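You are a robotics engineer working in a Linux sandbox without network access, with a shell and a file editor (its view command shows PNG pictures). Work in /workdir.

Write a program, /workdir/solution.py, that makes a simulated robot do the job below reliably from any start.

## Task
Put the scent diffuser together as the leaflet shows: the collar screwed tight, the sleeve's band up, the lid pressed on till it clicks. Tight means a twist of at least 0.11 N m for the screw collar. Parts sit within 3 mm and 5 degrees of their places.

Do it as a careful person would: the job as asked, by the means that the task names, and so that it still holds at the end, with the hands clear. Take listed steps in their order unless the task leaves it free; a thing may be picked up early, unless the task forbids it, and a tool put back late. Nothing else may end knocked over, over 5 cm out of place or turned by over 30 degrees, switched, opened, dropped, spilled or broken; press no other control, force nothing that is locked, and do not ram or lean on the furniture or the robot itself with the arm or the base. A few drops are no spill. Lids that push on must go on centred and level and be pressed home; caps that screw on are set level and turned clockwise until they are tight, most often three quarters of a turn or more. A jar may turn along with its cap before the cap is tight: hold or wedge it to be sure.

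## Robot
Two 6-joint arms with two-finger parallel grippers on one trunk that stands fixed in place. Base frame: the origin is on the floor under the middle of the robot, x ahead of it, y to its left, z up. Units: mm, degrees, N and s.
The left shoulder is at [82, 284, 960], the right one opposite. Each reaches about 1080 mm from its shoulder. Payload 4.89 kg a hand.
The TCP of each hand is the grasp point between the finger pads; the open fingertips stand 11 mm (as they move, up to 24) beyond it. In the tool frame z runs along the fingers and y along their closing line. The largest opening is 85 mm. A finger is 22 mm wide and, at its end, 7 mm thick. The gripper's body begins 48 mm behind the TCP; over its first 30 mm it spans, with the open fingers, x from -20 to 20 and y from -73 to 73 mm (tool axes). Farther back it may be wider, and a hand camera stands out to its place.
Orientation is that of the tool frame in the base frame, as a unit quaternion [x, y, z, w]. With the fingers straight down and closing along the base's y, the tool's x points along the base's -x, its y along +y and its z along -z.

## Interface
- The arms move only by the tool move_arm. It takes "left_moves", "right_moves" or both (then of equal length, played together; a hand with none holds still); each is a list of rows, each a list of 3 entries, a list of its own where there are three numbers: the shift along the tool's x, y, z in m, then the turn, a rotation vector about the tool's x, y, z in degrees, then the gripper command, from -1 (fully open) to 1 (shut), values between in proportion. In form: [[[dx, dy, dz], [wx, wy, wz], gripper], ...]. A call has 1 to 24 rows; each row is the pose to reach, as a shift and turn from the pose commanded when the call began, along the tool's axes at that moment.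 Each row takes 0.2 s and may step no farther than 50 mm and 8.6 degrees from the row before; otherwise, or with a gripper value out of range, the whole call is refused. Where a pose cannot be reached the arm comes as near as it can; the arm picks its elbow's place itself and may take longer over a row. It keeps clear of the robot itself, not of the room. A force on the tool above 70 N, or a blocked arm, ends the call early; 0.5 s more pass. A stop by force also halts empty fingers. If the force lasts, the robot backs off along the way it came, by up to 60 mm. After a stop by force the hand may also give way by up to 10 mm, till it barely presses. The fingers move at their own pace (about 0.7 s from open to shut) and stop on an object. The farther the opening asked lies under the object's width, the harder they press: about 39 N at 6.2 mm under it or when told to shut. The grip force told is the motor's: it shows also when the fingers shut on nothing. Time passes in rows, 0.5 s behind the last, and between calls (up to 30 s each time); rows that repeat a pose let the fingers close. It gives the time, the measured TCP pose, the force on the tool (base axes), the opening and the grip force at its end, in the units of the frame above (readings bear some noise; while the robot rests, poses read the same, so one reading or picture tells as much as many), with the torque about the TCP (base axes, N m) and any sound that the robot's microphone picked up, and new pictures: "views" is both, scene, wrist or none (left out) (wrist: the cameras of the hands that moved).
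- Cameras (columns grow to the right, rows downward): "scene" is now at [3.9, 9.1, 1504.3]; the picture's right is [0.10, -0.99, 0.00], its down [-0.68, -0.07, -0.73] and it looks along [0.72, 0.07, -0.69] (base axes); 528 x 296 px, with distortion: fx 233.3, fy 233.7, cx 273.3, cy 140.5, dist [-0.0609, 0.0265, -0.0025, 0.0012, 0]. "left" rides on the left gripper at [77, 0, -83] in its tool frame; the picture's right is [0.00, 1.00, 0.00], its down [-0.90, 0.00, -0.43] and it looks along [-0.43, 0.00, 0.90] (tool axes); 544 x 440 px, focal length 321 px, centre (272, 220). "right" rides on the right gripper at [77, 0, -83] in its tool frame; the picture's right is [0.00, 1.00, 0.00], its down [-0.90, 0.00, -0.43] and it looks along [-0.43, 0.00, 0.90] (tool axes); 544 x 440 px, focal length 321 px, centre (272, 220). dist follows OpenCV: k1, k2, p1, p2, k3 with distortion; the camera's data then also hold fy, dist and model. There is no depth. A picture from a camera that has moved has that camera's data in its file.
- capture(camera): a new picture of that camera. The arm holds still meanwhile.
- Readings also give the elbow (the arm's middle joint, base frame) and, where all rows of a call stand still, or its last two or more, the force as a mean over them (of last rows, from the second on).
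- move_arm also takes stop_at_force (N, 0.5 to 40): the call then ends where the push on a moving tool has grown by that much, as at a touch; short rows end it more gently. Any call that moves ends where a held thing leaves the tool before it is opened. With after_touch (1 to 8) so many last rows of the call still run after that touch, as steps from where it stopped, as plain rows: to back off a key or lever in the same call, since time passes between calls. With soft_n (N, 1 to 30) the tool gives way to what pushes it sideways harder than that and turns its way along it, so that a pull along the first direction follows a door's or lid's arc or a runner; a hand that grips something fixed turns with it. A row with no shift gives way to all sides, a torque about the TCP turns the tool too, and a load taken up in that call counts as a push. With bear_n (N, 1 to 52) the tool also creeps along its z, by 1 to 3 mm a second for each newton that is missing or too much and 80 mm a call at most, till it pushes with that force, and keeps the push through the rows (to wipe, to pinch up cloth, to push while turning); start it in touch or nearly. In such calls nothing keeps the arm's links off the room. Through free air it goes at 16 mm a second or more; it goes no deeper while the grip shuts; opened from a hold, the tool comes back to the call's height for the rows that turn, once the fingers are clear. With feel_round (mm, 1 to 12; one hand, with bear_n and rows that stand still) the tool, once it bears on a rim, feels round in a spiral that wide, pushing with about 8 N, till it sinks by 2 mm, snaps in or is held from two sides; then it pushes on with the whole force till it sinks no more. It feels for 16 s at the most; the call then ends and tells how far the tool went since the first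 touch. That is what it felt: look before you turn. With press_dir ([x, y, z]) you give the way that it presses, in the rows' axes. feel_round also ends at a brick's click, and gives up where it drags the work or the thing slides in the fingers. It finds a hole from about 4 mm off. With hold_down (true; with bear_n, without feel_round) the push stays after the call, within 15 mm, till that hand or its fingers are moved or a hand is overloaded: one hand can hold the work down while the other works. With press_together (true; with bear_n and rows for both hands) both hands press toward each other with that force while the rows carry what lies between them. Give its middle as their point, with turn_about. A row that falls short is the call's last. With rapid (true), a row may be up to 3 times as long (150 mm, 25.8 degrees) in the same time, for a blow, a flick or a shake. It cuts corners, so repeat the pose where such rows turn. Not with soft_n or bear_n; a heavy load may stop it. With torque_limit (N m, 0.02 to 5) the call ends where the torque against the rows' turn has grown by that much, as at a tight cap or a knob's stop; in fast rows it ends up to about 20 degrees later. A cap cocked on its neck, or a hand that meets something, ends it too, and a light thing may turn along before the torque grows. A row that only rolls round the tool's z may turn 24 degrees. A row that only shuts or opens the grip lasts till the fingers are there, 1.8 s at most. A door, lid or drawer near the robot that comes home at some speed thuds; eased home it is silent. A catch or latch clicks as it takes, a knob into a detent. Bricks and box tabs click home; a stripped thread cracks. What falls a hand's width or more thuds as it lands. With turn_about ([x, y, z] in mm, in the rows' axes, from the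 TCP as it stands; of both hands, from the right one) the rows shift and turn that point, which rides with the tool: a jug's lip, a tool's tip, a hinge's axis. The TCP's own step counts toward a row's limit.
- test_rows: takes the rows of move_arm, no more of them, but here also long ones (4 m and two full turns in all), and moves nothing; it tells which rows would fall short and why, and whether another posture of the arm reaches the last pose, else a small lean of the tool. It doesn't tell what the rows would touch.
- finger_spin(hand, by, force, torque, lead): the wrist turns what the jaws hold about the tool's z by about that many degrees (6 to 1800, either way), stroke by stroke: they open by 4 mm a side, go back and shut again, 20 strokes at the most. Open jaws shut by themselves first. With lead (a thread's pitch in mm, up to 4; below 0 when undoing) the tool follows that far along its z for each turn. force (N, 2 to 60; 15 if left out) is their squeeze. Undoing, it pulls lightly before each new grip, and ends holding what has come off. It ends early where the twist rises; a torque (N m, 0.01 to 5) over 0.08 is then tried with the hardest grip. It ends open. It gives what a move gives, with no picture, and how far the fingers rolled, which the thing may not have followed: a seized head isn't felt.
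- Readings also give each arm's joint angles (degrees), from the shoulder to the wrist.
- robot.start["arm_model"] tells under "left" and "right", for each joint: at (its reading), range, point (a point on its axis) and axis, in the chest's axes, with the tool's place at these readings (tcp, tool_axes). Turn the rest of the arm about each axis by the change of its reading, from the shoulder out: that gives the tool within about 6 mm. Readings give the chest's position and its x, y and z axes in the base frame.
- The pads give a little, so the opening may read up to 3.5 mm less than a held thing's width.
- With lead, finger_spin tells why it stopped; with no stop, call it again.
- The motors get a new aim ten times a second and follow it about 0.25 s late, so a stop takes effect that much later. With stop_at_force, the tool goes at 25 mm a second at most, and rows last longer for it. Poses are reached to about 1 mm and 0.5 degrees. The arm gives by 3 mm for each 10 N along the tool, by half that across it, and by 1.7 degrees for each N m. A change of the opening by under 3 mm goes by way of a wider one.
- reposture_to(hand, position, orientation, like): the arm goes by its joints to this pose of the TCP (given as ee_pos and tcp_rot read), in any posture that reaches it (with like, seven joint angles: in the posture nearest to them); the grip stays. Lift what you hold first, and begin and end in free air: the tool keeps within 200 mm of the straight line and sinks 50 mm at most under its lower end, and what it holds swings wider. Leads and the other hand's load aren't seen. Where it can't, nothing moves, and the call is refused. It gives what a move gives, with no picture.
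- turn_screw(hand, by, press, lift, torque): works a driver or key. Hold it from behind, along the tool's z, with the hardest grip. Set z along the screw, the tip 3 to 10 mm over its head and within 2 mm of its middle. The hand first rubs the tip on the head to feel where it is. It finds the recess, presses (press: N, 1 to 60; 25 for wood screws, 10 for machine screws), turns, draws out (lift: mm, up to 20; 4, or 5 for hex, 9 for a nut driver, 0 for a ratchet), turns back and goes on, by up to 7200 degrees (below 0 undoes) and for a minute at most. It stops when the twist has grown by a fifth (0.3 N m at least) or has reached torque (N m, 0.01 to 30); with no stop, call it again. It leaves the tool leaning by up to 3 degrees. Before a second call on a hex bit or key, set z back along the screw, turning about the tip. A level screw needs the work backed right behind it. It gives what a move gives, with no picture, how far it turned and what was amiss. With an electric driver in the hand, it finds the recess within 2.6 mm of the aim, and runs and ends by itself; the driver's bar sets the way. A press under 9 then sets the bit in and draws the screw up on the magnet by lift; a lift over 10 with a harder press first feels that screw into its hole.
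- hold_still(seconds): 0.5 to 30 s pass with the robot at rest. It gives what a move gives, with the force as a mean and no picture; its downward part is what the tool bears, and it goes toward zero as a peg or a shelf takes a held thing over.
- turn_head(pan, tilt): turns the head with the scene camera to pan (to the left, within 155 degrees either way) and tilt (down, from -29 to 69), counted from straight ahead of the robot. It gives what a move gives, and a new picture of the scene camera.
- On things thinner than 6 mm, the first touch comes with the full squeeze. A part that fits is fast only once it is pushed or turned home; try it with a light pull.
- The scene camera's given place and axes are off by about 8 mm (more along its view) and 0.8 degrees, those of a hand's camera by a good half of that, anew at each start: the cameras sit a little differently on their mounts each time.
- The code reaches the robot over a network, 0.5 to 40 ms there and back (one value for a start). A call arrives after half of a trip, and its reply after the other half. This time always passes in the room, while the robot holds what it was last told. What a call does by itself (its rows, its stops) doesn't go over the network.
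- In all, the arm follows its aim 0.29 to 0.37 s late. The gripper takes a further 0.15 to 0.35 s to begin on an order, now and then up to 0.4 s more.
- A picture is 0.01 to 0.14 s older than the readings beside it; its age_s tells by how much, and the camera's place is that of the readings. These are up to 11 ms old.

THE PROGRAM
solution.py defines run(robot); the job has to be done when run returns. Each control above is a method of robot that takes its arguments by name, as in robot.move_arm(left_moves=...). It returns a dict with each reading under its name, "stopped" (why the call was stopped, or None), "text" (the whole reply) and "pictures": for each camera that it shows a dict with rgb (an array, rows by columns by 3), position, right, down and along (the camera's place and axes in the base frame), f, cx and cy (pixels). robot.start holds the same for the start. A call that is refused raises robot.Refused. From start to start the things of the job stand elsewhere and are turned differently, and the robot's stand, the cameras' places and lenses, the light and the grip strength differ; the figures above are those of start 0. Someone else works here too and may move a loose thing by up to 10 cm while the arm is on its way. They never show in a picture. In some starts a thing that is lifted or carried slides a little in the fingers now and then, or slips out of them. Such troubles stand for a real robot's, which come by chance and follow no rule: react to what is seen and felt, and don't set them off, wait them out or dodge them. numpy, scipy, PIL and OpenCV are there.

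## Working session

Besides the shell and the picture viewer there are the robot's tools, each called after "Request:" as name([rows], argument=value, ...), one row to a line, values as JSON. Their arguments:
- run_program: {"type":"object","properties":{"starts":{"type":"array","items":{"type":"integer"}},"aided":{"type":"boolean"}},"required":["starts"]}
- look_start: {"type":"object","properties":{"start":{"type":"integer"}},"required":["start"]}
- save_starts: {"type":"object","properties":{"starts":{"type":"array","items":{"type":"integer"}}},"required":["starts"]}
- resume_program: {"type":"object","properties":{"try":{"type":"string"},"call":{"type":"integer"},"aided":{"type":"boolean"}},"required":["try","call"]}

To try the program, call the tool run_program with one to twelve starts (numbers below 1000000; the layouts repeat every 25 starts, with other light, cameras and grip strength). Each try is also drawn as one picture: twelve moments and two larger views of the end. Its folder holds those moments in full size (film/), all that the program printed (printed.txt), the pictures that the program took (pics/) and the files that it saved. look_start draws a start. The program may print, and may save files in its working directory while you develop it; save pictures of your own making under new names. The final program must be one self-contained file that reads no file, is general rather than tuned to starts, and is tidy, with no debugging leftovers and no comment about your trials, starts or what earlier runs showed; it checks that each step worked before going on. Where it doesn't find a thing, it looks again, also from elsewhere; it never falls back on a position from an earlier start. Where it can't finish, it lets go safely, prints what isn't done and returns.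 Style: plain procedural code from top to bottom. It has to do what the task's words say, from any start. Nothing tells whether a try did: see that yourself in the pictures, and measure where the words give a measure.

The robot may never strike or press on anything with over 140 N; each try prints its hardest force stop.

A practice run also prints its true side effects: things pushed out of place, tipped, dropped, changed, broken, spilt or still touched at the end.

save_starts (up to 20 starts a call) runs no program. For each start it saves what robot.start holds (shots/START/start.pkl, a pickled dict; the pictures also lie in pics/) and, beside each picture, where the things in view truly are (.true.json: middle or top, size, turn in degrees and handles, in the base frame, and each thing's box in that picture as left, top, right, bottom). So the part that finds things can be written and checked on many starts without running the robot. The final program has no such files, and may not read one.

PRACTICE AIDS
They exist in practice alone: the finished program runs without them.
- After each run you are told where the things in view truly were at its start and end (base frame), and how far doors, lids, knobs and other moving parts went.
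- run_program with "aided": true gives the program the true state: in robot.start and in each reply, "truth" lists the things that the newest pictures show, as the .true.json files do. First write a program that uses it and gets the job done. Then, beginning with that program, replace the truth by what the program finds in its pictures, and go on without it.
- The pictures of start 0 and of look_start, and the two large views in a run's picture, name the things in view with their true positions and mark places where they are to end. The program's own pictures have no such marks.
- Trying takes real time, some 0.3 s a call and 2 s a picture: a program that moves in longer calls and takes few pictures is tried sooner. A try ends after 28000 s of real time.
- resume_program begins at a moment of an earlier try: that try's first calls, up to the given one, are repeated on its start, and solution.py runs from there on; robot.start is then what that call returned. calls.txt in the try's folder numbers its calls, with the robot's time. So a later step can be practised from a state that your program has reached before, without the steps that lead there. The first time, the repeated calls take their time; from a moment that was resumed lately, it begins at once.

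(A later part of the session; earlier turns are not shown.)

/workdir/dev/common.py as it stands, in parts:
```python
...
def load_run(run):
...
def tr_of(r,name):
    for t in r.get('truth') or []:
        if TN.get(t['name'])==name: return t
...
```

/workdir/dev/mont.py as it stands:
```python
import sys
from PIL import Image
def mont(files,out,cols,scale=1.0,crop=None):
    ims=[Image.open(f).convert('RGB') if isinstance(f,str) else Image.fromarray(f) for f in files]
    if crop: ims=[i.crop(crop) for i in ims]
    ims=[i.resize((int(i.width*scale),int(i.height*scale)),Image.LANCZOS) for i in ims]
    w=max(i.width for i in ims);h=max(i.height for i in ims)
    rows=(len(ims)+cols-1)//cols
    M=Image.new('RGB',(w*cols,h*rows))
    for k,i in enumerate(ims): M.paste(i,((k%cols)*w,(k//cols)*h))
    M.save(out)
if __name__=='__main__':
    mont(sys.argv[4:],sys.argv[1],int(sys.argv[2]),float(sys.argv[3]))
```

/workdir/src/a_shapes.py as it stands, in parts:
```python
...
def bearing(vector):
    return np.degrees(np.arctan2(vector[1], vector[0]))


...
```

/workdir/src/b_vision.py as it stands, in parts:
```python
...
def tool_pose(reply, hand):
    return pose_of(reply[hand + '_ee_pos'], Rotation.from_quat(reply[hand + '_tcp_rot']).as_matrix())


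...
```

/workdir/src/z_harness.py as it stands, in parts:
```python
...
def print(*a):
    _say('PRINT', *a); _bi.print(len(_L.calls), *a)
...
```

Request:
run_program(starts=[35,36,29,32], aided=true)

```text
start 35: the program ran to its end; ended at 1393 s after 843 calls; force stops 0; side effects: none; picture: runs/016_start35/film.png
truly, at the start (base frame, mm): diffuser base middle [772.0, -124.0, 759.0], turned -134.0 degrees; square flask middle [564.0, -76.0, 773.0], turned 80.0 degrees; mist nozzle middle [817.0, 1.0, 782.0], turned 138.0 degrees; diffuser sleeve middle [662.0, -167.0, 787.0], turned -64.0 degrees; screw collar middle [706.0, 66.0, 747.0], turned 66.0 degrees; diffuser lid middle [701.0, -37.0, 754.0], turned 141.0 degrees; face cloth middle [584.0, -530.0, 853.0], its own corners [[586.0, -352.0, 853.0], [411.0, -520.0, 854.0], [580.0, -699.0, 853.0], [755.0, -530.0, 854.0]], 100% lying open; small spray bottle trigger middle [790.0, -647.0, 1030.0], turned to -0.0 degrees (shut 0.0, open 20.0); drying block middle [817.0, 1.0, 765.0], turned -132.0 degrees; small spray bottle middle [768.0, -669.0, 962.0], turned -135.0 degrees; folded teal t-shirt middle [939.0, 125.0, 771.0], turned -134.0 degrees; folded teal t-shirt middle [940.0, 128.0, 750.0], turned -136.0 degrees; leaflet middle [1019.0, -289.0, 873.0], turned -131.0 degrees
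truly, at the end (base frame, mm): diffuser base middle [776.0, -122.0, 759.0], turned -140.0 degrees; square flask middle [776.0, -122.0, 783.0], turned 38.0 degrees; diffuser sleeve middle [776.0, -122.0, 817.0], turned -57.0 degrees; screw collar middle [776.0, -122.0, 814.0], turned -52.0 degrees; diffuser lid middle [776.0, -122.0, 873.0], turned 158.0 degrees; face cloth middle [584.0, -530.0, 853.0], its own corners [[586.0, -352.0, 853.0], [411.0, -520.0, 854.0], [580.0, -699.0, 853.0], [755.0, -530.0, 854.0]], 100% lying open; small spray bottle trigger middle [790.0, -647.0, 1030.0], turned to -0.0 degrees (shut 0.0, open 20.0)
truly, parts that move: small spray bottle trigger turns from 0 (shut) to 20 (open) degrees: -0 at the start, -0 to -0 on the way, -0 at the end
225 Setback: the collar does not get tight
336 Setback: the collar does not get tight
466 Setback: the collar does not get tight
583 Setback: the collar does not get tight
702 Setback: the collar does not get tight
782 Setback: the lid is no longer between the fingers
843 The diffuser is put together.

start 36: the program ran to its end; ended at 1568 s after 1071 calls; force stops 0; side effects: none; picture: runs/016_start36/film.png
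truly, at the start (base frame, mm): diffuser base middle [760.0, -48.0, 759.0], turned 115.0 degrees; square flask middle [837.0, 84.0, 773.0], turned -153.0 degrees; mist nozzle middle [914.0, -58.0, 782.0], turned 140.0 degrees; diffuser sleeve middle [796.0, -182.0, 787.0], turned 145.0 degrees; screw collar middle [631.0, 54.0, 747.0], turned 73.0 degrees; diffuser lid middle [738.0, 136.0, 754.0], turned -4.0 degrees; face cloth middle [584.0, -459.0, 853.0], its own corners [[586.0, -281.0, 853.0], [411.0, -450.0, 854.0], [580.0, -628.0, 853.0], [755.0, -460.0, 854.0]], 100% lying open
truly, at the end (base frame, mm): diffuser base middle [758.0, -48.0, 759.0], turned 125.0 degrees; square flask middle [758.0, -48.0, 783.0], turned -147.0 degrees; mist nozzle middle [758.0, -48.0, 808.0], turned 138.0 degrees; diffuser sleeve middle [796.0, -182.0, 787.0], turned 145.0 degrees; screw collar middle [758.0, -48.0, 814.0], turned 70.0 degrees; diffuser lid middle [738.0, 136.0, 754.0], turned -4.0 degrees; face cloth middle [584.0, -459.0, 853.0], its own corners [[586.0, -281.0, 853.0], [411.0, -450.0, 854.0], [580.0, -628.0, 853.0], [755.0, -460.0, 854.0]], 100% lying open; small spray bottle trigger middle [790.0, -577.0, 1030.0], turned to -0.0 degrees (shut 0.0, open 20.0); small spray bottle middle [768.0, -598.0, 962.0], turned -135.0 degrees
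truly, parts that move: small spray bottle trigger turns from 0 (shut) to 20 (open) degrees: -0 at the start, -0 to -0 on the way, -0 at the end
117 Setback: the fingers did not close on the collar as they should
235 Setback: the collar does not get tight
352 Setback: the collar does not get tight
468 Setback: the collar does not get tight
585 Setback: the collar does not get tight
706 Setback: the collar does not get tight
829 Setback: the collar does not get tight
955 Setback: the collar does not get tight
1067 Setback: the collar does not get tight
1071 Not done: screw the collar tight, set the sleeve on, set the lid on, press the lid home

start 29: the program ran to its end; ended at 481 s after 208 calls; force stops 0; side effects: none; picture: runs/016_start29/film.png
truly, at the start (base frame, mm): diffuser base middle [737.0, -72.0, 759.0], turned -81.0 degrees; square flask middle [712.0, 66.0, 773.0], turned 110.0 degrees; mist nozzle middle [974.0, 64.0, 782.0], turned -153.0 degrees; diffuser sleeve middle [865.0, -71.0, 787.0], turned -173.0 degrees; screw collar middle [788.0, 74.0, 747.0], turned -130.0 degrees; diffuser lid middle [864.0, 83.0, 754.0], turned -158.0 degrees; folded teal t-shirt middle [776.0, 252.0, 771.0], turned -89.0 degrees; folded teal t-shirt middle [774.0, 255.0, 750.0], turned -91.0 degrees; face cloth middle [988.0, -462.0, 853.0], its own corners [[863.0, -335.0, 853.0], [859.0, -577.0, 854.0], [1104.0, -584.0, 853.0], [1109.0, -342.0, 854.0]], 100% lying open
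truly, at the end (base frame, mm): diffuser base middle [737.0, -72.0, 759.0], turned -81.0 degrees; square flask middle [712.0, 66.0, 773.0], turned 110.0 degrees; diffuser sleeve middle [865.0, -71.0, 787.0], turned -173.0 degrees; screw collar middle [788.0, 74.0, 747.0], turned -130.0 degrees; diffuser lid middle [864.0, 83.0, 754.0], turned -158.0 degrees
52 Setback: the sleeve is not where it was
75 Setback: the sleeve is not where it was
95 Setback: the sleeve is not where it was
117 Setback: the sleeve is not where it was
138 Setback: the sleeve is not where it was
158 Setback: the sleeve is not where it was
182 Setback: the sleeve is not where it was
204 Setback: the sleeve is not where it was
208 Not done: set the flask in, set the nozzle in, set the collar on, screw the collar tight, set the sleeve on, set the lid on, press the lid home

start 32: the program ran to its end; ended at 630 s after 284 calls; force stops 0; side effects: none; picture: runs/016_start32/film.png
truly, at the start (base frame, mm): diffuser base middle [863.0, -70.0, 759.0], turned -46.0 degrees; square flask middle [611.0, 13.0, 773.0], turned -109.0 degrees; mist nozzle middle [900.0, 74.0, 782.0], turned 109.0 degrees; diffuser sleeve middle [734.0, -139.0, 787.0], turned -105.0 degrees; screw collar middle [807.0, 135.0, 747.0], turned 2.0 degrees; diffuser lid middle [770.0, 57.0, 754.0], turned 12.0 degrees; face cloth middle [619.0, -424.0, 853.0], its own corners [[622.0, -246.0, 853.0], [447.0, -414.0, 854.0], [616.0, -593.0, 853.0], [790.0, -424.0, 854.0]], 100% lying open; small spray bottle trigger middle [825.0, -541.0, 1030.0], turned to -0.0 degrees (shut 0.0, open 20.0); small spray bottle middle [803.0, -563.0, 962.0], turned -135.0 degrees
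truly, at the end (base frame, mm): diffuser base middle [857.0, -66.0, 759.0], turned -45.0 degrees; square flask middle [857.0, -66.0, 783.0], turned -137.0 degrees; mist nozzle middle [857.0, -66.0, 808.0], turned 89.0 degrees; diffuser sleeve middle [857.0, -66.0, 817.0], turned -118.0 degrees; screw collar middle [857.0, -66.0, 814.0], turned -29.0 degrees; diffuser lid middle [857.0, -66.0, 873.0], turned -2.0 degrees; face cloth middle [619.0, -424.0, 853.0], its own corners [[622.0, -246.0, 853.0], [447.0, -414.0, 854.0], [616.0, -593.0, 853.0], [790.0, -424.0, 854.0]], 100% lying open; small spray bottle trigger middle [825.0, -541.0, 1030.0], turned to -0.0 degrees (shut 0.0, open 20.0); small spray bottle middle [803.0, -563.0, 962.0], turned -135.0 degrees
truly, parts that move: small spray bottle trigger turns from 0 (shut) to 20 (open) degrees: -0 at the start, -0 to -0 on the way, -0 at the end
284 The diffuser is put together.
```

```bash
cd /workdir && cut -c1-210 runs/016_start29/log.txt | head -60; echo; cut -c1-210 runs/016_start35/log.txt | sed -n 30,130p
```

```text
 11    22 table_height 739.9000000000001 
 24    50 table_height 739.9000000000001 
 24    50 search base [-0.8  0.7 -0.4] lean 0.0/0 yaw -0.6 0.77 (5s)
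 24    50 search block [-0.2  0.5 -1.7] lean 0.0/0 yaw -0.0 0.60 (3s)
 24    50 search sleeve [ 0.1 -0.3 -0.3] lean 0.0/0 0.86 (9s)
 24    50 search flask [-0.9  0.3 -0.8] lean 0.0/0 yaw -0.1 0.77 (9s)
 24    50 search collar [-0.4  0.7 -0.1] lean 0.0/0 0.90 (3s)
 24    50 search lid [-0.6  0.2 -0.6] lean 0.0/0 0.68 (10s)
 24    50 search nozzle [-0.7  0.3 -0.7] lean 0.0/0 0.74 (3s)
 33    97 calibrate_on_parts right [ 4.13 -2.28 -0.07 -0.08 -0.27  0.16] ba[ 0.   0.1 -1.4] bl[-0.6  0.5 -1. ] sl[ 0.5 -0.2 -0.2] fl[-0.9 -0.3 -0.5] co[-0.4  0.2  0.2] li[-0.9 -0.1  0.2] no[-0.9  0.5 -0.3] 
 44   123 calibrate_on_parts left [ 0.09 -1.7   4.13  0.11  0.16 -0.03] ba[-0.4  0.8 -0.9] bl[-0.7  0.8 -0.4] sl[0.5 0.1 0.1] fl[-0.7  0.5 -0.6] co[-0.3  0.9  0.6] li[-0.6  0.5  0.4] no[-1.2  0.7  0.5] 
 44   123 plan_mounting flask ('left', 27, 20, 0) 
 48   133 measure base [-0.3  1.  -0.9] lean 0.0/0 yaw -0.1 0.73 
 52   142 measure flask [-0.3  0.6 -1.1] lean 0.0/0 yaw -0.4 0.81 
 52   142 gone sleeve [0.5 0.1 0.1] lean 0.0/0 2 
 52   142 PRINT Setback: the sleeve is not where it was
 66   166 search flask [-1.1  0.7 -0.2] lean 0.0/0 yaw -0.5 0.77 (5s)
 66   166 plan_mounting flask ('left', 27, 19, 0) 
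 71   181 measure base [-0.3  1.  -0.9] lean 0.0/0 yaw -0.1 0.74 
 75   189 measure flask [-0.2  0.4 -1.3] lean 0.0/0 yaw -0.4 0.81 
 75   189 gone sleeve [0.5 0.1 0.1] lean 0.0/0 2 
 75   189 PRINT Setback: the sleeve is not where it was
 87   213 search flask [-1.   0.6 -0.3] lean 0.0/0 yaw -0.3 0.78 (5s)
 87   213 plan_mounting flask ('left', 27, 20, 0) 
 91   227 measure base [-0.5  1.  -0.9] lean 0.0/0 yaw 0.0 0.73 
 95   235 measure flask [-0.3  0.6 -1.2] lean 0.0/0 yaw -0.4 0.81 
 95   235 gone sleeve [0.5 0.1 0.1] lean 0.0/0 2 
 95   235 PRINT Setback: the sleeve is not where it was
108   260 search flask [-1.2  0.7 -0.1] lean 0.0/0 yaw -0.5 0.77 (4s)
108   260 plan_mounting flask ('left', 27, 19, 0) 
112   274 measure base [-0.5  1.1 -0.9] lean 0.0/0 yaw 0.0 0.73 
117   283 measure flask [ 0.1  0.5 -1.4] lean 0.0/0 yaw -0.5 0.79 
117   283 gone sleeve [0.5 0.1 0.1] lean 0.0/0 2 
117   283 PRINT Setback: the sleeve is not where it was
129   306 search flask [-1.1  0.5 -0.2] lean 0.0/0 yaw -0.4 0.77 (5s)
129   306 plan_mounting flask ('left', 27, 20, 0) 
134   321 measure base [-0.4  1.1 -0.9] lean 0.0/0 yaw -0.2 0.74 
138   329 measure flask [-0.4  0.5 -1.2] lean 0.0/0 yaw -0.2 0.81 
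138   329 gone sleeve [0.5 0.1 0.1] lean 0.0/0 2 
138   329 PRINT Setback: the sleeve is not where it was
150   353 search flask [-1.1  0.7 -0.4] lean 0.0/0 yaw -0.6 0.77 (4s)
150   353 plan_mounting flask ('left', 27, 19, 0) 
154   366 measure base [-0.5  1.2 -0.9] lean 0.0/0 yaw -0.3 0.73 
158   375 measure flask [-0.   0.5 -1.6] lean 0.0/0 yaw -0.5 0.80 
158   375 gone sleeve [0.5 0.1 0.1] lean 0.0/0 2 
158   375 PRINT Setback: the sleeve is not where it was
172   400 search flask [-1.1  0.5 -0.3] lean 0.0/0 yaw -0.4 0.77 (4s)
172   400 plan_mounting flask ('left', 27, 20, 0) 
178   416 measure base [-0.3  1.2 -0.9] lean 0.0/0 yaw 0.1 0.73 
182   425 measure flask [-0.4  0.6 -0.9] lean 0.0/0 yaw -0.3 0.82 
182   425 gone sleeve [0.5 0.1 0.1] lean 0.0/0 2 
182   425 PRINT Setback: the sleeve is not where it was
196   450 search flask [-1.1  0.7 -0.1] lean 0.0/0 yaw -0.2 0.77 (4s)
196   450 plan_mounting flask ('left', 27, 20, 0) 
200   464 measure base [-0.4  1.  -0.9] lean 0.0/0 yaw -0.5 0.73 
204   472 measure flask [-0.1  0.6 -1.1] lean 0.0/0 yaw -0.5 0.81 
204   472 gone sleeve [0.5 0.1 0.1] lean 0.0/0 2 
204   472 PRINT Setback: the sleeve is not where it was
208   481 PRINT Not done: set the flask in, set the nozzle in, set the collar on, screw the collar tight, set the sleeve on, set the lid on, press the lid home
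208   481 END cpu 96

 97   234 measure base [ 0.3  1.1 -0.5] lean 0.0/0 yaw 1.9 0.72 
103   241 follow_slide nozzle False [0.8 0.2 0.2] lean 0.2/0 0.58 
107   250    call right [772.9, -124.1, 846.8] F [0.5, 0.0, 0.5] T [-0.06, 0.01, 0.01] gap 11.7  the force on the tool changed by 
107   250 insert nozzle off seat [ 0.79 -1.5   0.83] 
113   261 measure base [ 0.3  1.2 -0.5] lean 0.0/0 yaw -1.8 0.72 
113   261 check_seat nozzle off [ 0.51 -0.82  0.61] truth [0.8 0.4 0.4] lean 0.2/0 
113   261 plan_mounting collar ('right', 31, 105, 0) 
117   270 measure collar [0.3 1.  0.7] lean 0.0/0 0.85 
119   274 measure collar [0.3 1.  0.6] lean 0.0/0 0.84 
126   285 pick_up collar [-0.2  0.9 -0.4] lean 0.4/0 gap 27.6 
129   293 follow_slide collar False [ 0.4  0.1 -0.4] lean 0.1/0 0.62 
129   293 measure base [ 0.2  1.3 -0.5] lean 0.0/0 yaw -0.3 0.75 
132   298 follow_slide collar False [ 0.6  0.3 -0.2] lean 0.1/0 0.63 
133   302    call right [773.2, -124.0, 839.5] F [0.9, -0.6, 0.9] T [-0.01, -0.01, -0.02] gap 27.6  the force on the tool changed by 
133   302 insert collar off seat [ 0.66 -1.27  0.25] 
139   314 measure base [ 0.1  1.2 -0.5] lean 0.0/0 yaw -1.4 0.71 
139   314 check_seat collar off [ 0.48 -0.02 -0.13] truth [0.6 1.2 0.1] lean 0.7/0 
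139   314 plan_strokes ('right', 0, np.int64(100), np.int64(180)) 
183   437    call right [772.4, -122.9, 833.0] F [-0.9, -0.5, 1.0] T [-0.01, -0.01, -0.09] gap 28.1  the torque grew by the amount as {'bear_n': 8}
198   455 bears_twist False [0.14, 0.13, 0.09, 0.12, 0.21, 0.12, 0.13] 
204   464    call right [772.2, -122.5, 833.2] F [-0.9, -0.2, 0.8] T [0.06, -0.02, -0.18] gap 28.1  the torque grew by the amount as {'bear_n': 8}
223   487 bears_twist False [0.09, 0.1, 0.13, 0.14, 0.18, 0.18, 0.11] 
225   491 PRINT Setback: the collar does not get tight
231   503 measure base [-0.   0.5 -0.5] lean 0.0/0 yaw -0.4 0.71 
231   503 check_seat collar off [ 0.17  0.02 -5.66] truth [0.1 0.5 0.6] lean 0.2/0 
231   503 plan_strokes ('right', 0, np.int64(100), np.int64(180)) 
236   515    call right [772.7, -122.5, 833.8] F [1.1, 0.0, 0.4] T [-0.04, -0.05, -0.13] gap 28.1  the torque grew by the amount as {'bear_n': 8}
252   534 bears_twist False [0.1, 0.05, 0.13, 0.13, 0.11, 0.19, 0.14] 
256   540    call right [773.1, -122.8, 828.8] F [0.9, 0.8, 0.8] T [0.03, -0.03, -0.15] gap 28.0  the torque grew by the amount as {'bear_n': 8}
271   557 bears_twist False [0.1, 0.09, 0.12, 0.11, 0.08, 0.13, 0.17] 
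275   564    call right [773.1, -122.2, 828.8] F [0.8, 0.3, -0.2] T [-0.02, -0.05, -0.13] gap 28.1  the torque grew by the amount as {'bear_n': 8}
294   586 bears_twist False [0.08, 0.11, 0.12, 0.09, 0.13, 0.16, 0.15] 
298   593    call right [773.2, -122.5, 828.5] F [0.8, -0.3, 0.1] T [0.02, 0.0, -0.12] gap 27.8  the torque grew by the amount as {'bear_n': 8}
313   610 bears_twist False [0.13, 0.09, 0.1, 0.11, 0.15, 0.14, 0.14] 
319   619    call right [773.2, -122.7, 833.0] F [0.1, -0.9, 0.2] T [0.0, -0.05, -0.16] gap 28.0  the torque grew by the amount as {'bear_n': 8}
334   637 bears_twist False [0.12, 0.11, 0.08, 0.06, 0.11, 0.12, 0.19] 
336   641 PRINT Setback: the collar does not get tight
342   653 measure base [ 0.8  0.8 -0.5] lean 0.0/0 yaw -0.7 0.71 
342   653 check_seat collar off [ 0.37  0.12 -5.82] truth [1.1 0.9 0.5] lean 0.6/0 
342   653 plan_strokes ('right', 0, np.int64(100), np.int64(180)) 
349   667 !! TRUTH nozzle moved [3. 1. 0.] to [775.0, -123.0, 808.0] tilt 0 -> 2 down 
350   668    call right [774.4, -122.6, 833.8] F [-0.4, 0.3, 0.4] T [0.03, 0.02, -0.15] gap 27.9  the torque grew by the amount as {'bear_n': 8}
356   676 !! TRUTH flask moved [2. 2. 0.] to [774.0, -122.0, 783.0] tilt 0 -> 0 down 
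367   688 bears_twist False [0.15, 0.09, 0.1, 0.09, 0.1, 0.16, 0.16] 
375   699    call right [773.9, -121.7, 832.9] F [-0.7, -0.2, 0.4] T [0.0, -0.02, -0.13] gap 27.5  the torque grew by the amount as {'bear_n': 8}
394   721 bears_twist False [0.15, 0.08, 0.11, 0.08, 0.07, 0.14, 0.15] 
398   728    call right [773.6, -121.8, 828.5] F [0.2, 0.9, 0.1] T [-0.02, 0.01, -0.12] gap 28.0  the torque grew by the amount as {'bear_n': 8}
416   748 bears_twist False [0.14, 0.08, 0.09, 0.09, 0.13, 0.12, 0.12] 
422   758    call right [774.2, -122.0, 833.3] F [-0.5, -0.6, 0.3] T [-0.01, -0.03, -0.12] gap 27.7  the torque grew by the amount as {'bear_n': 8}
437   775 bears_twist False [0.14, 0.16, 0.06, 0.09, 0.11, 0.08, 0.18] 
445   786    call right [774.0, -122.7, 832.7] F [-0.5, -0.3, -0.1] T [0.01, -0.02, 0.0] gap 27.6  the torque grew by the amount as {'bear_n': 8}
464   808 bears_twist False [0.2, 0.13, 0.13, 0.08, 0.05, 0.12, 0.18] 
466   812 PRINT Setback: the collar does not get tight
472   824 measure base [ 0.4  1.  -0.5] lean 0.0/0 yaw -0.0 0.70 
472   824 check_seat collar off [ 0.47  0.1  -5.78] truth [0.9 1.1 0.5] lean 0.5/0 
472   824 plan_strokes ('right', 0, np.int64(100), np.int64(180)) 
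478   837    call right [775.0, -122.2, 833.2] F [-0.4, -0.1, 0.1] T [0.01, -0.01, -0.13] gap 27.6  the torque grew by the amount as {'bear_n': 8}
483   844 !! TRUTH base moved [3. 1. 0.] to [775.0, -123.0, 759.0] tilt 0 -> 0 down 
493   855 bears_twist False [0.13, 0.16, 0.16, 0.1, 0.08, 0.09, 0.14] 
497   861    call right [774.9, -122.3, 829.5] F [0.7, -1.5, 0.6] T [0.01, -0.04, 0.0] gap 28.1  the torque grew by the amount as {'bear_n': 8}
512   879 bears_twist False [0.17, 0.17, 0.14, 0.15, 0.07, 0.11, 0.08] 
516   885    call right [775.0, -122.1, 829.1] F [-0.1, -0.8, -0.2] T [-0.03, 0.0, -0.01] gap 27.9  the torque grew by the amount as {'bear_n': 8}
531   903 bears_twist False [0.15, 0.19, 0.14, 0.12, 0.12, 0.1, 0.11] 
539   914    call right [775.5, -121.4, 833.5] F [-0.7, -1.2, 0.8] T [-0.01, -0.02, -0.03] gap 28.1  the torque grew by the amount as {'bear_n': 8}
556   933 bears_twist False [0.18, 0.18, 0.15, 0.15, 0.13, 0.13, 0.11] 
562   942    call right [775.2, -121.6, 833.8] F [0.4, 0.2, 0.1] T [0.05, -0.02, -0.19] gap 28.0  the torque grew by the amount as {'bear_n': 8}
581   965 bears_twist False [0.16, 0.19, 0.14, 0.14, 0.13, 0.06, 0.08] 
583   969 PRINT Setback: the collar does not get tight
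589   981 measure base [ 0.3  0.6 -0.5] lean 0.0/0 yaw -0.9 0.70 
589   981 check_seat collar off [ 0.43  0.06 -6.25] truth [0.7 0.6 0. ] lean 0.7/0 
589   981 plan_strokes ('right', 0, np.int64(100), np.int64(180)) 
593   992    call right [775.3, -121.7, 833.2] F [0.4, -1.2, 1.0] T [-0.04, 0.01, 0.0] gap 27.9  the torque grew by the amount as {'bear_n': 8}
612  1014 bears_twist False [0.16, 0.12, 0.18, 0.13, 0.13, 0.12, 0.11] 
616  1020    call right [775.4, -121.8, 829.1] F [0.9, 0.2, 0.4] T [0.08, 0.05, -0.13] gap 28.0  the torque grew by the amount as {'bear_n': 8}
635  1042 bears_twist False [0.2, 0.18, 0.16, 0.14, 0.07, 0.14, 0.15] 
641  1051    call right [775.6, -121.9, 833.0] F [-0.3, 0.9, 0.0] T [0.01, 0.0, -0.16] gap 28.2  the torque grew by the amount as {'bear_n': 8}
656  1068 bears_twist False [0.12, 0.18, 0.18, 0.13, 0.09, 0.09, 0.11] 
664  1079    call right [775.9, -122.1, 833.6] F [-0.4, 0.7, 0.3] T [0.03, -0.01, -0.19] gap 28.1  the torque grew by the amount as {'bear_n': 8}
680  1098 bears_twist False [0.21, 0.13, 0.14, 0.09, 0.09, 0.07, 0.09] 
684  1104    call right [775.7, -121.7, 830.3] F [1.0, -0.1, 0.7] T [-0.04, -0.01, -0.08] gap 28.0  the torque grew by the amount as {'bear_n': 8}
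700  1123 bears_twist False [0.18, 0.14, 0.13, 0.15, 0.13, 0.12, 0.09] 
702  1127 PRINT Setback: the collar does not get tight
708  1139 measure base [ 0.1  1.  -0.5] lean 0.0/0 yaw 0.4 0.70 
708  1139 check_seat collar off [ 0.63 -0.13 -6.43] truth [ 0.8  0.9 -0.2] lean 0.5/0 
708  1139 plan_strokes ('right', 0, np.int64(100), np.int64(180)) 
713  1151    call right [776.7, -121.5, 832.9] F [-1.0, -1.1, 0.1] T [-0.03, 0.0, -0.17] gap 28.0  the torque grew by the amount as {'bear_n': 8}
729  1170 bears_twist True [0.17, 0.18, 0.16, 0.12, 0.19, 0.09, 0.14] 
735  1182 measure base [ 0.3  1.1 -0.5] lean 0.0/0 yaw 0.3 0.70 
735  1182 check_seat collar off [ 0.65 -0.08 -0.42] truth [ 1.   1.  -0.1] lean 0.4/0 
735  1182 plan_mounting sleeve ('right', 28, 3, 0) 
739  1190 measure sleeve [0.2 1.  0.5] lean 0.0/0 0.80 
741  1194 measure sleeve [0.2 1.  0.4] lean 0.0/0 0.79 
747  1205 pick_up sleeve [ 1.2 -0.1 -0.6] lean 0.0/0 gap 55.8 
751  1213 follow_slide sleeve False [ 0.3 -0.4  0. ] lean 0.1/0 0.56 
751  1213 measure base [ 0.6  1.2 -0.5] lean 0.0/0 yaw -1.2 0.78 
758  1225 follow_slide sleeve False [ 1.   0.3 -0.8] lean 0.1/0 0.71 
763  1231    call right [776.6, -121.1, 848.0] F [0.7, 0.4, -0.2] T [-0.01, 0.0, 0.0] gap 55.8  the force on the tool changed by 
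764  1233    call right [776.3, -121.4, 841.4] F [-0.1, -0.7, 3.4] T [-0.03, 0.04, -0.01] gap 55.8   {'bear_n': 7}
764  1233 insert sleeve off seat [-0.08 -0.32 -0.28] 
771  1246 measure base [ 0.5  1.3 -0.5] lean 0.0/0 yaw -26.7 0.72 
771  1246 check_seat sleeve off [-0.46 -0.12  0.07] truth [1.1 1.2 0.4] lean 0.2/0 
```

```bash
cd /workdir && cat > dev/tw.py <<'E'
exec(open('dev/common.py').read())
R=load_run(sys.argv[1]);a,b=int(sys.argv[2]),int(sys.argv[3])
for i,(n,k,r,st) in enumerate(R.calls,1):
    if a<=i<=b and n=='move_arm':
        h='left' if 'left_moves' in k else 'right'
        c,bs,fl=tr_of(r,'collar'),tr_of(r,'base'),tr_of(r,'flask')
        print(i,r['clock'],len(k[h+'_moves']),'head %.1f'%bearing(-tool_pose(r,h)[:,0]),'z',r[h+'_ee_pos'][2],'Fz',r[h+'_force'][2],'T',r[h+'_wrist_torque'][2],'gap',r[h+'_finger_gap'],r[h+'_finger_force'],'col',c and (c['yaw'],c['centre'][2]),'base',bs and bs['yaw'],'fl',fl and fl['yaw'],'bear' if 'bear_n' in k else '',(r['stopped'] or '')[-40:])
E
python3 dev/tw.py 016_start35 143 226; python3 dev/tw.py 016_start36 105 130; python3 dev/tw.py 016_start36 170 200; grep -n "bears_twist\|torque grew" runs/016_start32/log.txt runs/015*/log.txt | cut -c1-200
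```

```text
143 330.1 23 head -79.8 z 837.5 Fz 7.7 T 0.01 gap 28.0 23.3 col (156.0, 819.0) base -134.0 fl 45.0 bear 
144 332.0 2 head -79.8 z 837.6 Fz -0.4 T -0.02 gap 42.1 0.0 col (156.0, 819.0) base -134.0 fl 45.0  
145 335.9 16 head 10.1 z 834.0 Fz 0.5 T -0.01 gap 42.1 0.1 col (156.0, 819.0) base -134.0 fl 45.0  
146 339.8 16 head 99.7 z 836.8 Fz 0.1 T -0.01 gap 42.1 0.1 col (156.0, 819.0) base -134.0 fl 45.0  
147 341.4 2 head 99.7 z 836.9 Fz -0.4 T -0.01 gap 28.3 22.7 col (156.0, 819.0) base -134.0 fl 45.0  
148 346.7 23 head -80.2 z 836.1 Fz 8.0 T -0.02 gap 28.3 22.6 col (-24.0, 818.0) base -134.0 fl 45.0 bear 
149 348.7 2 head -80.2 z 836.2 Fz -0.4 T 0.0 gap 42.1 0.1 col (-24.0, 818.0) base -134.0 fl 46.0  
150 352.6 16 head 9.9 z 831.5 Fz 0.2 T -0.02 gap 42.1 0.2 col (-24.0, 818.0) base -134.0 fl 46.0  
151 356.4 16 head 100.0 z 836.5 Fz -0.8 T -0.02 gap 42.1 0.0 col (-24.0, 818.0) base -134.0 fl 46.0  
152 357.5 2 head 100.0 z 835.6 Fz 0.0 T -0.01 gap 42.1 0.1 col (-24.0, 818.0) base -134.0 fl 46.0  
153 359.2 2 head 100.0 z 835.6 Fz 0.2 T 0.0 gap 28.2 23.1 col (-24.0, 818.0) base -134.0 fl 46.0  
154 364.7 23 head -79.9 z 834.6 Fz 6.6 T -0.02 gap 28.2 23.3 col (156.0, 817.0) base -134.0 fl 46.0 bear 
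155 366.6 2 head -80.0 z 834.7 Fz -0.4 T 0.02 gap 42.4 0.1 col (156.0, 817.0) base -134.0 fl 46.0  
156 370.5 16 head 9.9 z 831.6 Fz -0.1 T -0.02 gap 42.4 0.0 col (156.0, 817.0) base -134.0 fl 46.0  
157 374.4 16 head 100.1 z 834.3 Fz -0.2 T 0.0 gap 42.4 0.1 col (156.0, 817.0) base -134.0 fl 46.0  
158 375.9 2 head 100.1 z 834.2 Fz 0.2 T -0.02 gap 27.8 22.6 col (156.0, 817.0) base -134.0 fl 46.0  
159 381.2 23 head -79.9 z 833.2 Fz 8.3 T 0.05 gap 27.8 22.5 col (-24.0, 816.0) base -134.0 fl 46.0 bear 
160 383.1 2 head -80.0 z 833.2 Fz -0.6 T 0.0 gap 42.1 0.1 col (-24.0, 816.0) base -134.0 fl 46.0  
161 387.0 16 head 10.2 z 828.7 Fz 0.4 T 0.02 gap 42.1 0.0 col (-24.0, 816.0) base -134.0 fl 46.0  
162 390.9 16 head 99.8 z 834.1 Fz 0.3 T -0.02 gap 42.1 0.1 col (-24.0, 816.0) base -134.0 fl 46.0  
163 392.0 2 head 99.8 z 834.3 Fz 0.0 T 0.0 gap 42.1 0.0 col (-24.0, 816.0) base -134.0 fl 46.0  
164 393.1 2 head 99.8 z 834.1 Fz -0.4 T 0.04 gap 42.1 0.0 col (-24.0, 816.0) base -134.0 fl 46.0  
165 394.2 2 head 100.3 z 833.0 Fz 0.0 T -0.01 gap 42.1 0.1 col (-24.0, 816.0) base -134.0 fl 46.0  
166 395.3 2 head 100.3 z 833.0 Fz 0.7 T -0.02 gap 42.1 0.1 col (-24.0, 816.0) base -134.0 fl 46.0  
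167 396.8 2 head 99.8 z 833.1 Fz 0.9 T -0.01 gap 28.0 22.3 col (-24.0, 816.0) base -134.0 fl 46.0  
168 402.1 23 head -79.9 z 832.0 Fz 8.0 T 0.05 gap 28.0 23.1 col (156.0, 815.0) base -134.0 fl 45.0 bear 
169 404.0 2 head -80.0 z 832.0 Fz -0.4 T -0.02 gap 42.0 0.1 col (156.0, 815.0) base -134.0 fl 45.0  
170 407.9 16 head 10.0 z 828.4 Fz -0.2 T 0.0 gap 42.0 0.1 col (156.0, 815.0) base -134.0 fl 45.0  
171 411.8 16 head 100.0 z 833.5 Fz -0.2 T -0.01 gap 42.0 0.0 col (156.0, 815.0) base -134.0 fl 45.0  
172 412.9 2 head 100.0 z 833.3 Fz -0.6 T 0.04 gap 42.0 0.0 col (156.0, 815.0) base -134.0 fl 45.0  
173 414.0 2 head 100.0 z 833.3 Fz 0.3 T 0.0 gap 42.0 0.0 col (156.0, 815.0) base -134.0 fl 45.0  
174 415.1 2 head 100.0 z 834.1 Fz -0.8 T 0.01 gap 42.0 0.0 col (156.0, 815.0) base -134.0 fl 45.0  
175 416.2 2 head 100.0 z 833.2 Fz 0.3 T 0.01 gap 42.0 0.0 col (156.0, 815.0) base -134.0 fl 45.0  
176 417.6 2 head 100.0 z 833.3 Fz 0.1 T 0.02 gap 27.8 22.9 col (157.0, 816.0) base -134.0 fl 45.0  
177 423.0 23 head -79.7 z 831.8 Fz 7.3 T 0.05 gap 27.8 23.0 col (-23.0, 814.0) base -134.0 fl 45.0 bear 
178 424.9 2 head -79.8 z 831.8 Fz -1.0 T 0.05 gap 42.1 0.0 col (-23.0, 814.0) base -134.0 fl 45.0  
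179 428.8 16 head 9.8 z 828.6 Fz 0.4 T -0.02 gap 42.1 0.0 col (-23.0, 814.0) base -134.0 fl 45.0  
180 432.6 16 head 100.1 z 833.5 Fz -0.3 T 0.02 gap 42.1 0.1 col (-23.0, 814.0) base -134.0 fl 45.0  
181 433.8 2 head 100.0 z 833.4 Fz -0.4 T 0.02 gap 42.1 0.1 col (-23.0, 814.0) base -134.0 fl 45.0  
182 435.9 2 head 100.0 z 833.5 Fz 0.6 T -0.02 gap 28.1 22.9 col (-23.0, 814.0) base -134.0 fl 45.0  
183 437.1 23 head 89.7 z 833.0 Fz 1.0 T -0.09 gap 28.1 22.8 col (-31.0, 814.0) base -134.0 fl 48.0 bear e commanded pose is now the measured one
184 438.5 2 head 90.3 z 833.0 Fz -0.3 T 0.0 gap 41.7 0.0 col (-30.0, 814.0) base -134.0 fl 48.0  
185 440.4 6 head 100.4 z 833.0 Fz -0.5 T 0.02 gap 41.7 0.2 col (-30.0, 814.0) base -134.0 fl 48.0  
186 441.9 2 head 100.4 z 833.1 Fz -0.4 T 0.0 gap 27.8 22.7 col (-30.0, 814.0) base -134.0 fl 48.0  
187 443.0 2 head 98.6 z 832.8 Fz 10.3 T 0.04 gap 27.8 22.9 col (-31.0, 814.0) base -134.0 fl 47.0 bear 
188 444.1 2 head 96.6 z 832.7 Fz 7.2 T 0.07 gap 27.7 22.9 col (-33.0, 814.0) base -134.0 fl 45.0 bear 
189 445.2 2 head 94.8 z 832.4 Fz 7.3 T 0.05 gap 27.7 22.7 col (-33.0, 814.0) base -134.0 fl 45.0 bear 
190 446.3 2 head 92.7 z 832.3 Fz 7.7 T 0.08 gap 27.7 22.3 col (-34.0, 814.0) base -134.0 fl 45.0 bear 
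191 447.4 2 head 90.6 z 832.1 Fz 7.0 T 0.09 gap 28.1 22.7 col (-35.0, 814.0) base -134.0 fl 44.0 bear 
192 448.5 2 head 88.7 z 831.9 Fz 7.5 T 0.14 gap 28.1 23.0 col (-35.0, 814.0) base -134.0 fl 44.0 bear 
193 449.6 2 head 86.7 z 831.4 Fz 6.7 T 0.13 gap 28.1 22.3 col (-36.0, 814.0) base -135.0 fl 44.0 bear 
194 450.7 2 head 84.6 z 831.1 Fz 7.7 T 0.09 gap 28.1 22.3 col (-37.0, 814.0) base -135.0 fl 43.0 bear 
195 451.8 2 head 82.7 z 831.1 Fz 8.3 T 0.12 gap 28.1 23.0 col (-38.0, 814.0) base -135.0 fl 43.0 bear 
196 452.9 2 head 80.8 z 831.0 Fz 7.3 T 0.21 gap 28.1 22.7 col (-39.0, 814.0) base -135.0 fl 43.0 bear 
197 453.9 2 head 78.7 z 830.7 Fz 6.2 T 0.12 gap 28.1 22.8 col (-39.0, 814.0) base -135.0 fl 43.0 bear 
198 455.0 2 head 76.9 z 830.4 Fz 7.0 T 0.13 gap 28.1 23.0 col (-39.0, 814.0) base -135.0 fl 43.0 bear 
199 456.9 2 head 76.9 z 830.4 Fz 0.2 T 0.03 gap 42.2 0.0 col (-39.0, 814.0) base -135.0 fl 43.0  
200 459.0 7 head 99.6 z 829.1 Fz -0.1 T -0.03 gap 42.2 0.1 col (-39.0, 814.0) base -135.0 fl 43.0  
201 460.1 2 head 100.1 z 833.5 Fz 0.1 T 0.01 gap 42.2 0.2 col (-39.0, 814.0) base -135.0 fl 43.0  
202 461.2 2 head 100.1 z 833.6 Fz 0.5 T 0.03 gap 42.2 0.1 col (-39.0, 814.0) base -135.0 fl 43.0  
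203 462.7 2 head 100.1 z 833.6 Fz -0.3 T -0.02 gap 28.1 22.8 col (-39.0, 814.0) base -135.0 fl 43.0  
204 463.5 23 head 98.8 z 833.2 Fz 0.8 T -0.18 gap 28.1 22.8 col (-35.0, 814.0) base -135.0 fl 48.0 bear e commanded pose is now the measured one
205 465.0 2 head 99.4 z 833.2 Fz -0.3 T 0.03 gap 42.1 0.2 col (-35.0, 814.0) base -134.0 fl 48.0  
206 466.1 2 head 100.2 z 833.4 Fz -0.4 T -0.02 gap 42.1 0.0 col (-35.0, 814.0) base -134.0 fl 48.0  
207 467.2 2 head 100.3 z 834.3 Fz 0.4 T -0.02 gap 42.1 0.1 col (-35.0, 814.0) base -134.0 fl 48.0  
208 469.2 2 head 100.3 z 834.3 Fz 0.1 T -0.01 gap 42.1 0.1 col (-35.0, 814.0) base -134.0 fl 48.0  
209 471.3 2 head 100.3 z 833.3 Fz -0.7 T -0.01 gap 42.1 0.0 col (-35.0, 814.0) base -134.0 fl 48.0  
210 472.4 2 head 99.8 z 833.4 Fz 0.4 T 0.01 gap 42.1 0.0 col (-35.0, 814.0) base -134.0 fl 48.0  
211 474.1 2 head 99.8 z 833.5 Fz -0.4 T 0.02 gap 27.8 22.7 col (-36.0, 815.0) base -134.0 fl 47.0  
212 475.2 2 head 98.1 z 833.1 Fz 9.3 T 0.04 gap 27.8 22.9 col (-37.0, 814.0) base -134.0 fl 45.0 bear 
213 476.3 2 head 96.0 z 832.8 Fz 7.2 T 0.06 gap 27.8 22.8 col (-38.0, 814.0) base -135.0 fl 45.0 bear 
214 477.4 2 head 94.3 z 832.5 Fz 8.3 T 0.06 gap 27.8 23.2 col (-38.0, 814.0) base -135.0 fl 44.0 bear 
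215 478.4 2 head 92.3 z 832.1 Fz 7.8 T 0.08 gap 27.8 22.7 col (-38.0, 814.0) base -135.0 fl 44.0 bear 
216 479.5 2 head 90.2 z 831.6 Fz 7.6 T 0.09 gap 27.5 22.6 col (-38.0, 814.0) base -135.0 fl 44.0 bear 
217 480.6 2 head 88.2 z 831.3 Fz 8.1 T 0.09 gap 27.5 22.8 col (-39.0, 814.0) base -135.0 fl 44.0 bear 
218 481.7 2 head 86.1 z 831.1 Fz 7.6 T 0.1 gap 27.8 22.1 col (-39.0, 814.0) base -135.0 fl 44.0 bear 
219 482.8 2 head 84.2 z 831.2 Fz 7.4 T 0.13 gap 27.8 22.5 col (-40.0, 814.0) base -135.0 fl 43.0 bear 
220 483.9 2 head 82.1 z 831.0 Fz 7.4 T 0.14 gap 27.8 22.1 col (-40.0, 814.0) base -135.0 fl 43.0 bear 
221 485.0 2 head 80.3 z 830.7 Fz 7.1 T 0.18 gap 27.8 22.7 col (-40.0, 814.0) base -135.0 fl 43.0 bear 
222 486.1 2 head 78.4 z 830.3 Fz 7.1 T 0.18 gap 27.8 22.5 col (-41.0, 814.0) base -135.0 fl 43.0 bear 
223 487.2 2 head 76.2 z 830.0 Fz 7.0 T 0.11 gap 27.8 23.0 col (-41.0, 814.0) base -135.0 fl 43.0 bear 
224 489.1 2 head 76.2 z 830.0 Fz 0.0 T -0.02 gap 42.1 0.1 col (-41.0, 814.0) base -135.0 fl 43.0  
225 491.2 7 head 99.5 z 830.4 Fz 0.3 T -0.01 gap 42.1 0.0 col (-41.0, 814.0) base -135.0 fl 43.0  
226 492.7 2 head 99.5 z 830.3 Fz -0.1 T -0.01 gap 55.9 0.1 col (-41.0, 814.0) base -135.0 fl 43.0  
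105 240.7 8 head 71.0 z 864.2 Fz 0.0 T 0.01 gap 85.3 0.1 col (73.0, 747.0) base 115.0 fl -155.0  
106 241.5 1 head 71.0 z 864.2 Fz -0.2 T -0.01 gap 85.3 0.1 col (73.0, 747.0) base 115.0 fl -155.0  
107 245.1 15 head -9.2 z 864.2 Fz 0.2 T 0.03 gap 85.3 0.1 col (73.0, 747.0) base 115.0 fl -155.0  
108 245.9 1 head -9.1 z 864.3 Fz -0.5 T 0.0 gap 85.3 0.1 col (73.0, 747.0) base 115.0 fl -155.0  
109 250.5 19 head 105.1 z 836.4 Fz -1.2 T 0.01 gap 47.0 0.0 col (73.0, 747.0) base 115.0 fl -155.0  
110 251.4 1 head 105.0 z 836.4 Fz -1.3 T 0.03 gap 47.0 0.0 col (73.0, 747.0) base 115.0 fl -155.0  
111 255.2 15 head 105.0 z 772.6 Fz 0.2 T 0.01 gap 47.0 0.0 col (67.0, 747.0) base 115.0 fl -155.0  
112 256.6 4 head 105.0 z 765.7 Fz -0.6 T 0.0 gap 47.0 0.1 col (67.0, 747.0) base 115.0 fl -155.0  
113 257.6 2 head 105.0 z 765.9 Fz 0.0 T -0.01 gap 47.0 0.1 col (67.0, 747.0) base 115.0 fl -155.0  
114 258.6 2 head 105.0 z 767.2 Fz -0.4 T -0.01 gap 47.0 0.0 col (67.0, 747.0) base 115.0 fl -155.0  
115 259.7 2 head 105.0 z 767.1 Fz -1.7 T 0.02 gap 47.0 0.0 col (67.0, 747.0) base 115.0 fl -155.0  
116 260.7 2 head 105.0 z 766.3 Fz 0.6 T 0.02 gap 47.0 0.0 col (67.0, 747.0) base 115.0 fl -155.0  
117 262.3 2 head 105.0 z 766.3 Fz 0.3 T 0.02 gap 0.0 17.2 col (67.0, 747.0) base 115.0 fl -155.0  
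118 263.7 2 head 105.0 z 766.3 Fz -0.4 T 0.04 gap 13.7 0.1 col (67.0, 747.0) base 115.0 fl -155.0  
119 265.9 8 head 105.0 z 836.4 Fz 0.4 T 0.0 gap 13.7 0.0 col (67.0, 747.0) base 115.0 fl -155.0  
120 268.8 11 head 70.1 z 1087.6 Fz 0.1 T 0.02 gap 85.2 0.1 col (67.0, 747.0) base 115.0 fl -155.0  
121 269.6 1 head 70.0 z 1087.4 Fz -0.2 T 0.04 gap 85.2 0.1 col (67.0, 747.0) base 115.0 fl -155.0  
122 272.3 10 head 35.1 z 1028.5 Fz 0.3 T -0.02 gap 85.2 0.1 col (67.0, 747.0) base 115.0 fl -155.0  
123 273.1 1 head 35.0 z 1028.8 Fz -0.2 T 0.01 gap 85.2 0.1 col (67.0, 747.0) base 115.0 fl -155.0  
124 275.7 10 head 9.8 z 1107.0 Fz 0.3 T 0.03 gap 85.2 0.1 col (67.0, 747.0) base 115.0 fl -155.0  
125 276.6 1 head 9.9 z 1106.9 Fz 0.1 T -0.01 gap 85.2 0.1 col (67.0, 747.0) base 115.0 fl -155.0  
126 279.2 10 head -14.8 z 1027.2 Fz -0.1 T 0.03 gap 85.2 0.1 col (67.0, 747.0) base 115.0 fl -155.0  
127 280.0 1 head -14.7 z 1027.3 Fz 0.3 T 0.0 gap 85.2 0.0 col (67.0, 747.0) base 115.0 fl -155.0  
128 282.7 10 head -50.3 z 1088.0 Fz -0.2 T 0.01 gap 85.2 0.0 col (67.0, 747.0) base 115.0 fl -155.0  
129 283.5 1 head -50.2 z 1088.7 Fz -0.4 T 0.01 gap 85.2 0.0 col (67.0, 747.0) base 115.0 fl -155.0  
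130 290.8 19 head -0.1 z 1118.7 Fz -1.1 T -0.02 gap 85.2 0.0 col (67.0, 747.0) base 115.0 fl -155.0  
170 380.5 23 head -110.2 z 837.4 Fz 7.6 T 0.01 gap 27.7 22.7 col (79.0, 818.0) base 115.0 fl -155.0 bear 
171 382.4 2 head -110.2 z 837.5 Fz -0.1 T 0.0 gap 42.0 0.1 col (79.0, 818.0) base 115.0 fl -155.0  
172 386.2 16 head -19.9 z 832.9 Fz 0.0 T -0.01 gap 42.0 0.1 col (79.0, 818.0) base 115.0 fl -155.0  
173 390.0 16 head 69.9 z 837.5 Fz -0.1 T 0.0 gap 42.0 0.1 col (79.0, 818.0) base 115.0 fl -155.0  
174 391.4 2 head 69.9 z 837.7 Fz 0.7 T 0.02 gap 27.5 22.4 col (79.0, 819.0) base 115.0 fl -155.0  
175 396.7 23 head -110.0 z 835.9 Fz 8.4 T -0.01 gap 27.5 23.0 col (-101.0, 817.0) base 115.0 fl -156.0 bear 
176 398.7 2 head -110.1 z 836.0 Fz 0.3 T -0.01 gap 42.0 0.0 col (-101.0, 817.0) base 115.0 fl -156.0  
177 402.5 16 head -20.0 z 832.1 Fz 0.6 T -0.02 gap 42.0 0.0 col (-101.0, 817.0) base 115.0 fl -156.0  
178 406.4 16 head 70.0 z 835.4 Fz 0.8 T 0.0 gap 42.0 0.2 col (-101.0, 817.0) base 115.0 fl -156.0  
179 407.8 2 head 70.0 z 835.5 Fz -0.1 T 0.04 gap 27.5 22.7 col (-100.0, 818.0) base 115.0 fl -155.0  
180 413.0 23 head -110.0 z 833.7 Fz 7.3 T 0.02 gap 27.5 22.5 col (79.0, 816.0) base 115.0 fl -156.0 bear 
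181 414.9 2 head -110.0 z 833.8 Fz -0.3 T 0.01 gap 41.8 0.0 col (79.0, 816.0) base 115.0 fl -156.0  
182 418.7 16 head -19.9 z 829.1 Fz 0.6 T 0.03 gap 41.8 0.0 col (79.0, 816.0) base 115.0 fl -156.0  
183 422.5 16 head 69.6 z 834.9 Fz -0.6 T -0.01 gap 41.8 0.1 col (79.0, 816.0) base 115.0 fl -156.0  
184 423.9 2 head 69.6 z 835.2 Fz 0.9 T 0.03 gap 28.2 23.0 col (80.0, 817.0) base 115.0 fl -155.0  
185 429.1 23 head -109.8 z 833.2 Fz 7.1 T -0.02 gap 27.6 22.7 col (-100.0, 815.0) base 115.0 fl -156.0 bear 
186 431.0 2 head -109.8 z 833.2 Fz 0.1 T 0.02 gap 42.1 0.0 col (-100.0, 815.0) base 115.0 fl -156.0  
187 434.8 16 head -20.0 z 828.8 Fz 0.1 T 0.03 gap 42.1 0.0 col (-100.0, 815.0) base 115.0 fl -156.0  
188 438.6 16 head 69.6 z 834.5 Fz -0.3 T 0.02 gap 42.1 0.1 col (-100.0, 815.0) base 115.0 fl -156.0  
189 440.2 2 head 69.6 z 834.8 Fz 0.9 T 0.02 gap 28.3 22.2 col (-100.0, 816.0) base 115.0 fl -155.0  
190 445.7 23 head -110.2 z 832.7 Fz 7.2 T 0.04 gap 28.3 22.7 col (80.0, 814.0) base 115.0 fl -156.0 bear 
191 447.5 2 head -110.2 z 832.8 Fz -0.3 T 0.01 gap 42.2 0.0 col (80.0, 814.0) base 115.0 fl -156.0  
192 451.3 16 head -19.9 z 828.5 Fz 0.9 T 0.01 gap 42.2 0.1 col (80.0, 814.0) base 115.0 fl -156.0  
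193 455.1 16 head 69.8 z 834.7 Fz -0.2 T 0.02 gap 42.2 0.1 col (80.0, 814.0) base 115.0 fl -156.0  
194 456.6 2 head 69.8 z 834.9 Fz 0.3 T -0.02 gap 28.1 23.0 col (80.0, 815.0) base 115.0 fl -155.0  
195 457.6 23 head 60.7 z 833.9 Fz -0.3 T -0.1 gap 28.1 23.1 col (75.0, 815.0) base 115.0 fl -153.0 bear e commanded pose is now the measured one
196 459.1 2 head 60.7 z 833.9 Fz 0.1 T 0.02 gap 42.0 0.0 col (75.0, 814.0) base 115.0 fl -153.0  
197 460.9 6 head 69.9 z 834.9 Fz 0.0 T -0.02 gap 42.0 0.1 col (75.0, 814.0) base 115.0 fl -153.0  
198 462.5 2 head 69.8 z 835.2 Fz 0.6 T 0.02 gap 28.0 22.6 col (74.0, 815.0) base 115.0 fl -153.0  
199 463.5 2 head 68.2 z 834.7 Fz 8.6 T 0.03 gap 28.0 22.6 col (73.0, 814.0) base 115.0 fl -154.0 bear 
200 464.6 2 head 66.4 z 834.5 Fz 7.1 T 0.03 gap 27.4 22.8 col (72.0, 814.0) base 115.0 fl -155.0 bear 
runs/016_start32/log.txt:53:192   464    call right [857.1, -66.4, 834.2] F [-0.3, 1.0, 0.4] T [-0.01, -0.03, -0.15] gap 28.2  the torque grew by the amount as {'bear_n': 8}
runs/016_start32/log.txt:54:205   479 bears_twist True [0.15, 0.16, 0.17, 0.21, 0.17, 0.15, 0.24] 
runs/015_start26/log.txt:42:197   460    call right [854.3, -47.4, 829.4] F [1.6, -0.8, 0.0] T [0.02, -0.02, -0.14] gap 28.0  the torque grew by the amount as {'bear_n': 8}
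runs/015_start26/log.txt:43:208   473 bears_twist False [0.07, 0.04, 0.09, 0.14, 0.16, 0.08, 0.14] 
runs/015_start26/log.txt:44:212   479    call right [853.9, -48.5, 825.6] F [0.3, 1.0, 0.3] T [0.02, -0.05, -0.2] gap 27.9  the torque grew by the amount as {'bear_n': 8}
runs/015_start26/log.txt:45:226   496 bears_twist True [0.1, 0.15, 0.21, 0.17, 0.26, 0.22, 0.18] 
runs/015_start27/log.txt:38:173   389    call right [781.4, -31.0, 832.8] F [1.0, 0.6, 1.0] T [0.03, -0.05, -0.11] gap 27.9  the torque grew by the amount as {'bear_n': 8}
runs/015_start27/log.txt:39:187   406 bears_twist True [0.01, 0.12, 0.14, 0.15, 0.22, 0.25, 0.26] 
runs/015_start28/log.txt:38:176   370    call left [870.5, 121.1, 828.9] F [0.6, -0.9, 0.5] T [-0.02, 0.0, -0.13] gap 27.9  the torque grew by the amount as {'bear_n': 8}
runs/015_start28/log.txt:39:187   383 bears_twist True [0.07, 0.02, 0.08, 0.16, 0.18, 0.2, 0.28] 
runs/015_start30/log.txt:38:178   391    call right [836.4, -115.6, 832.9] F [-1.3, -0.1, 0.6] T [0.0, 0.01, -0.15] gap 28.1  the torque grew by the amount as {'bear_n': 8}
runs/015_start30/log.txt:39:188   404 bears_twist True [0.1, 0.07, 0.09, 0.13, 0.16, 0.2, 0.2] 
runs/015_start33/log.txt:42:188   425    call right [713.2, -106.4, 832.3] F [-0.5, -0.2, 0.0] T [0.01, 0.06, -0.1] gap 27.5  the torque grew by the amount as {'bear_n': 8}
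runs/015_start33/log.txt:43:198   437 bears_twist False [0.02, 0.14, 0.11, 0.1, 0.09, 0.09, 0.2] 
runs/015_start33/log.txt:44:206   448    call right [713.9, -106.5, 831.1] F [-0.8, -0.2, 0.2] T [0.01, -0.09, -0.15] gap 28.0  the torque grew by the amount as {'bear_n': 8}
runs/015_start33/log.txt:45:216   459 bears_twist True [0.05, 0.11, 0.16, 0.11, 0.21, 0.16, 0.16] 
runs/015_start34/log.txt:50:203   468    call right [793.2, 71.1, 832.4] F [-0.5, -0.2, 0.9] T [0.04, -0.01, -0.16] gap 27.6  the torque grew by the amount as {'bear_n': 8}
runs/015_start34/log.txt:51:213   482 bears_twist True [-0.04, 0.1, 0.11, 0.16, 0.22, 0.25, 0.24] 
```

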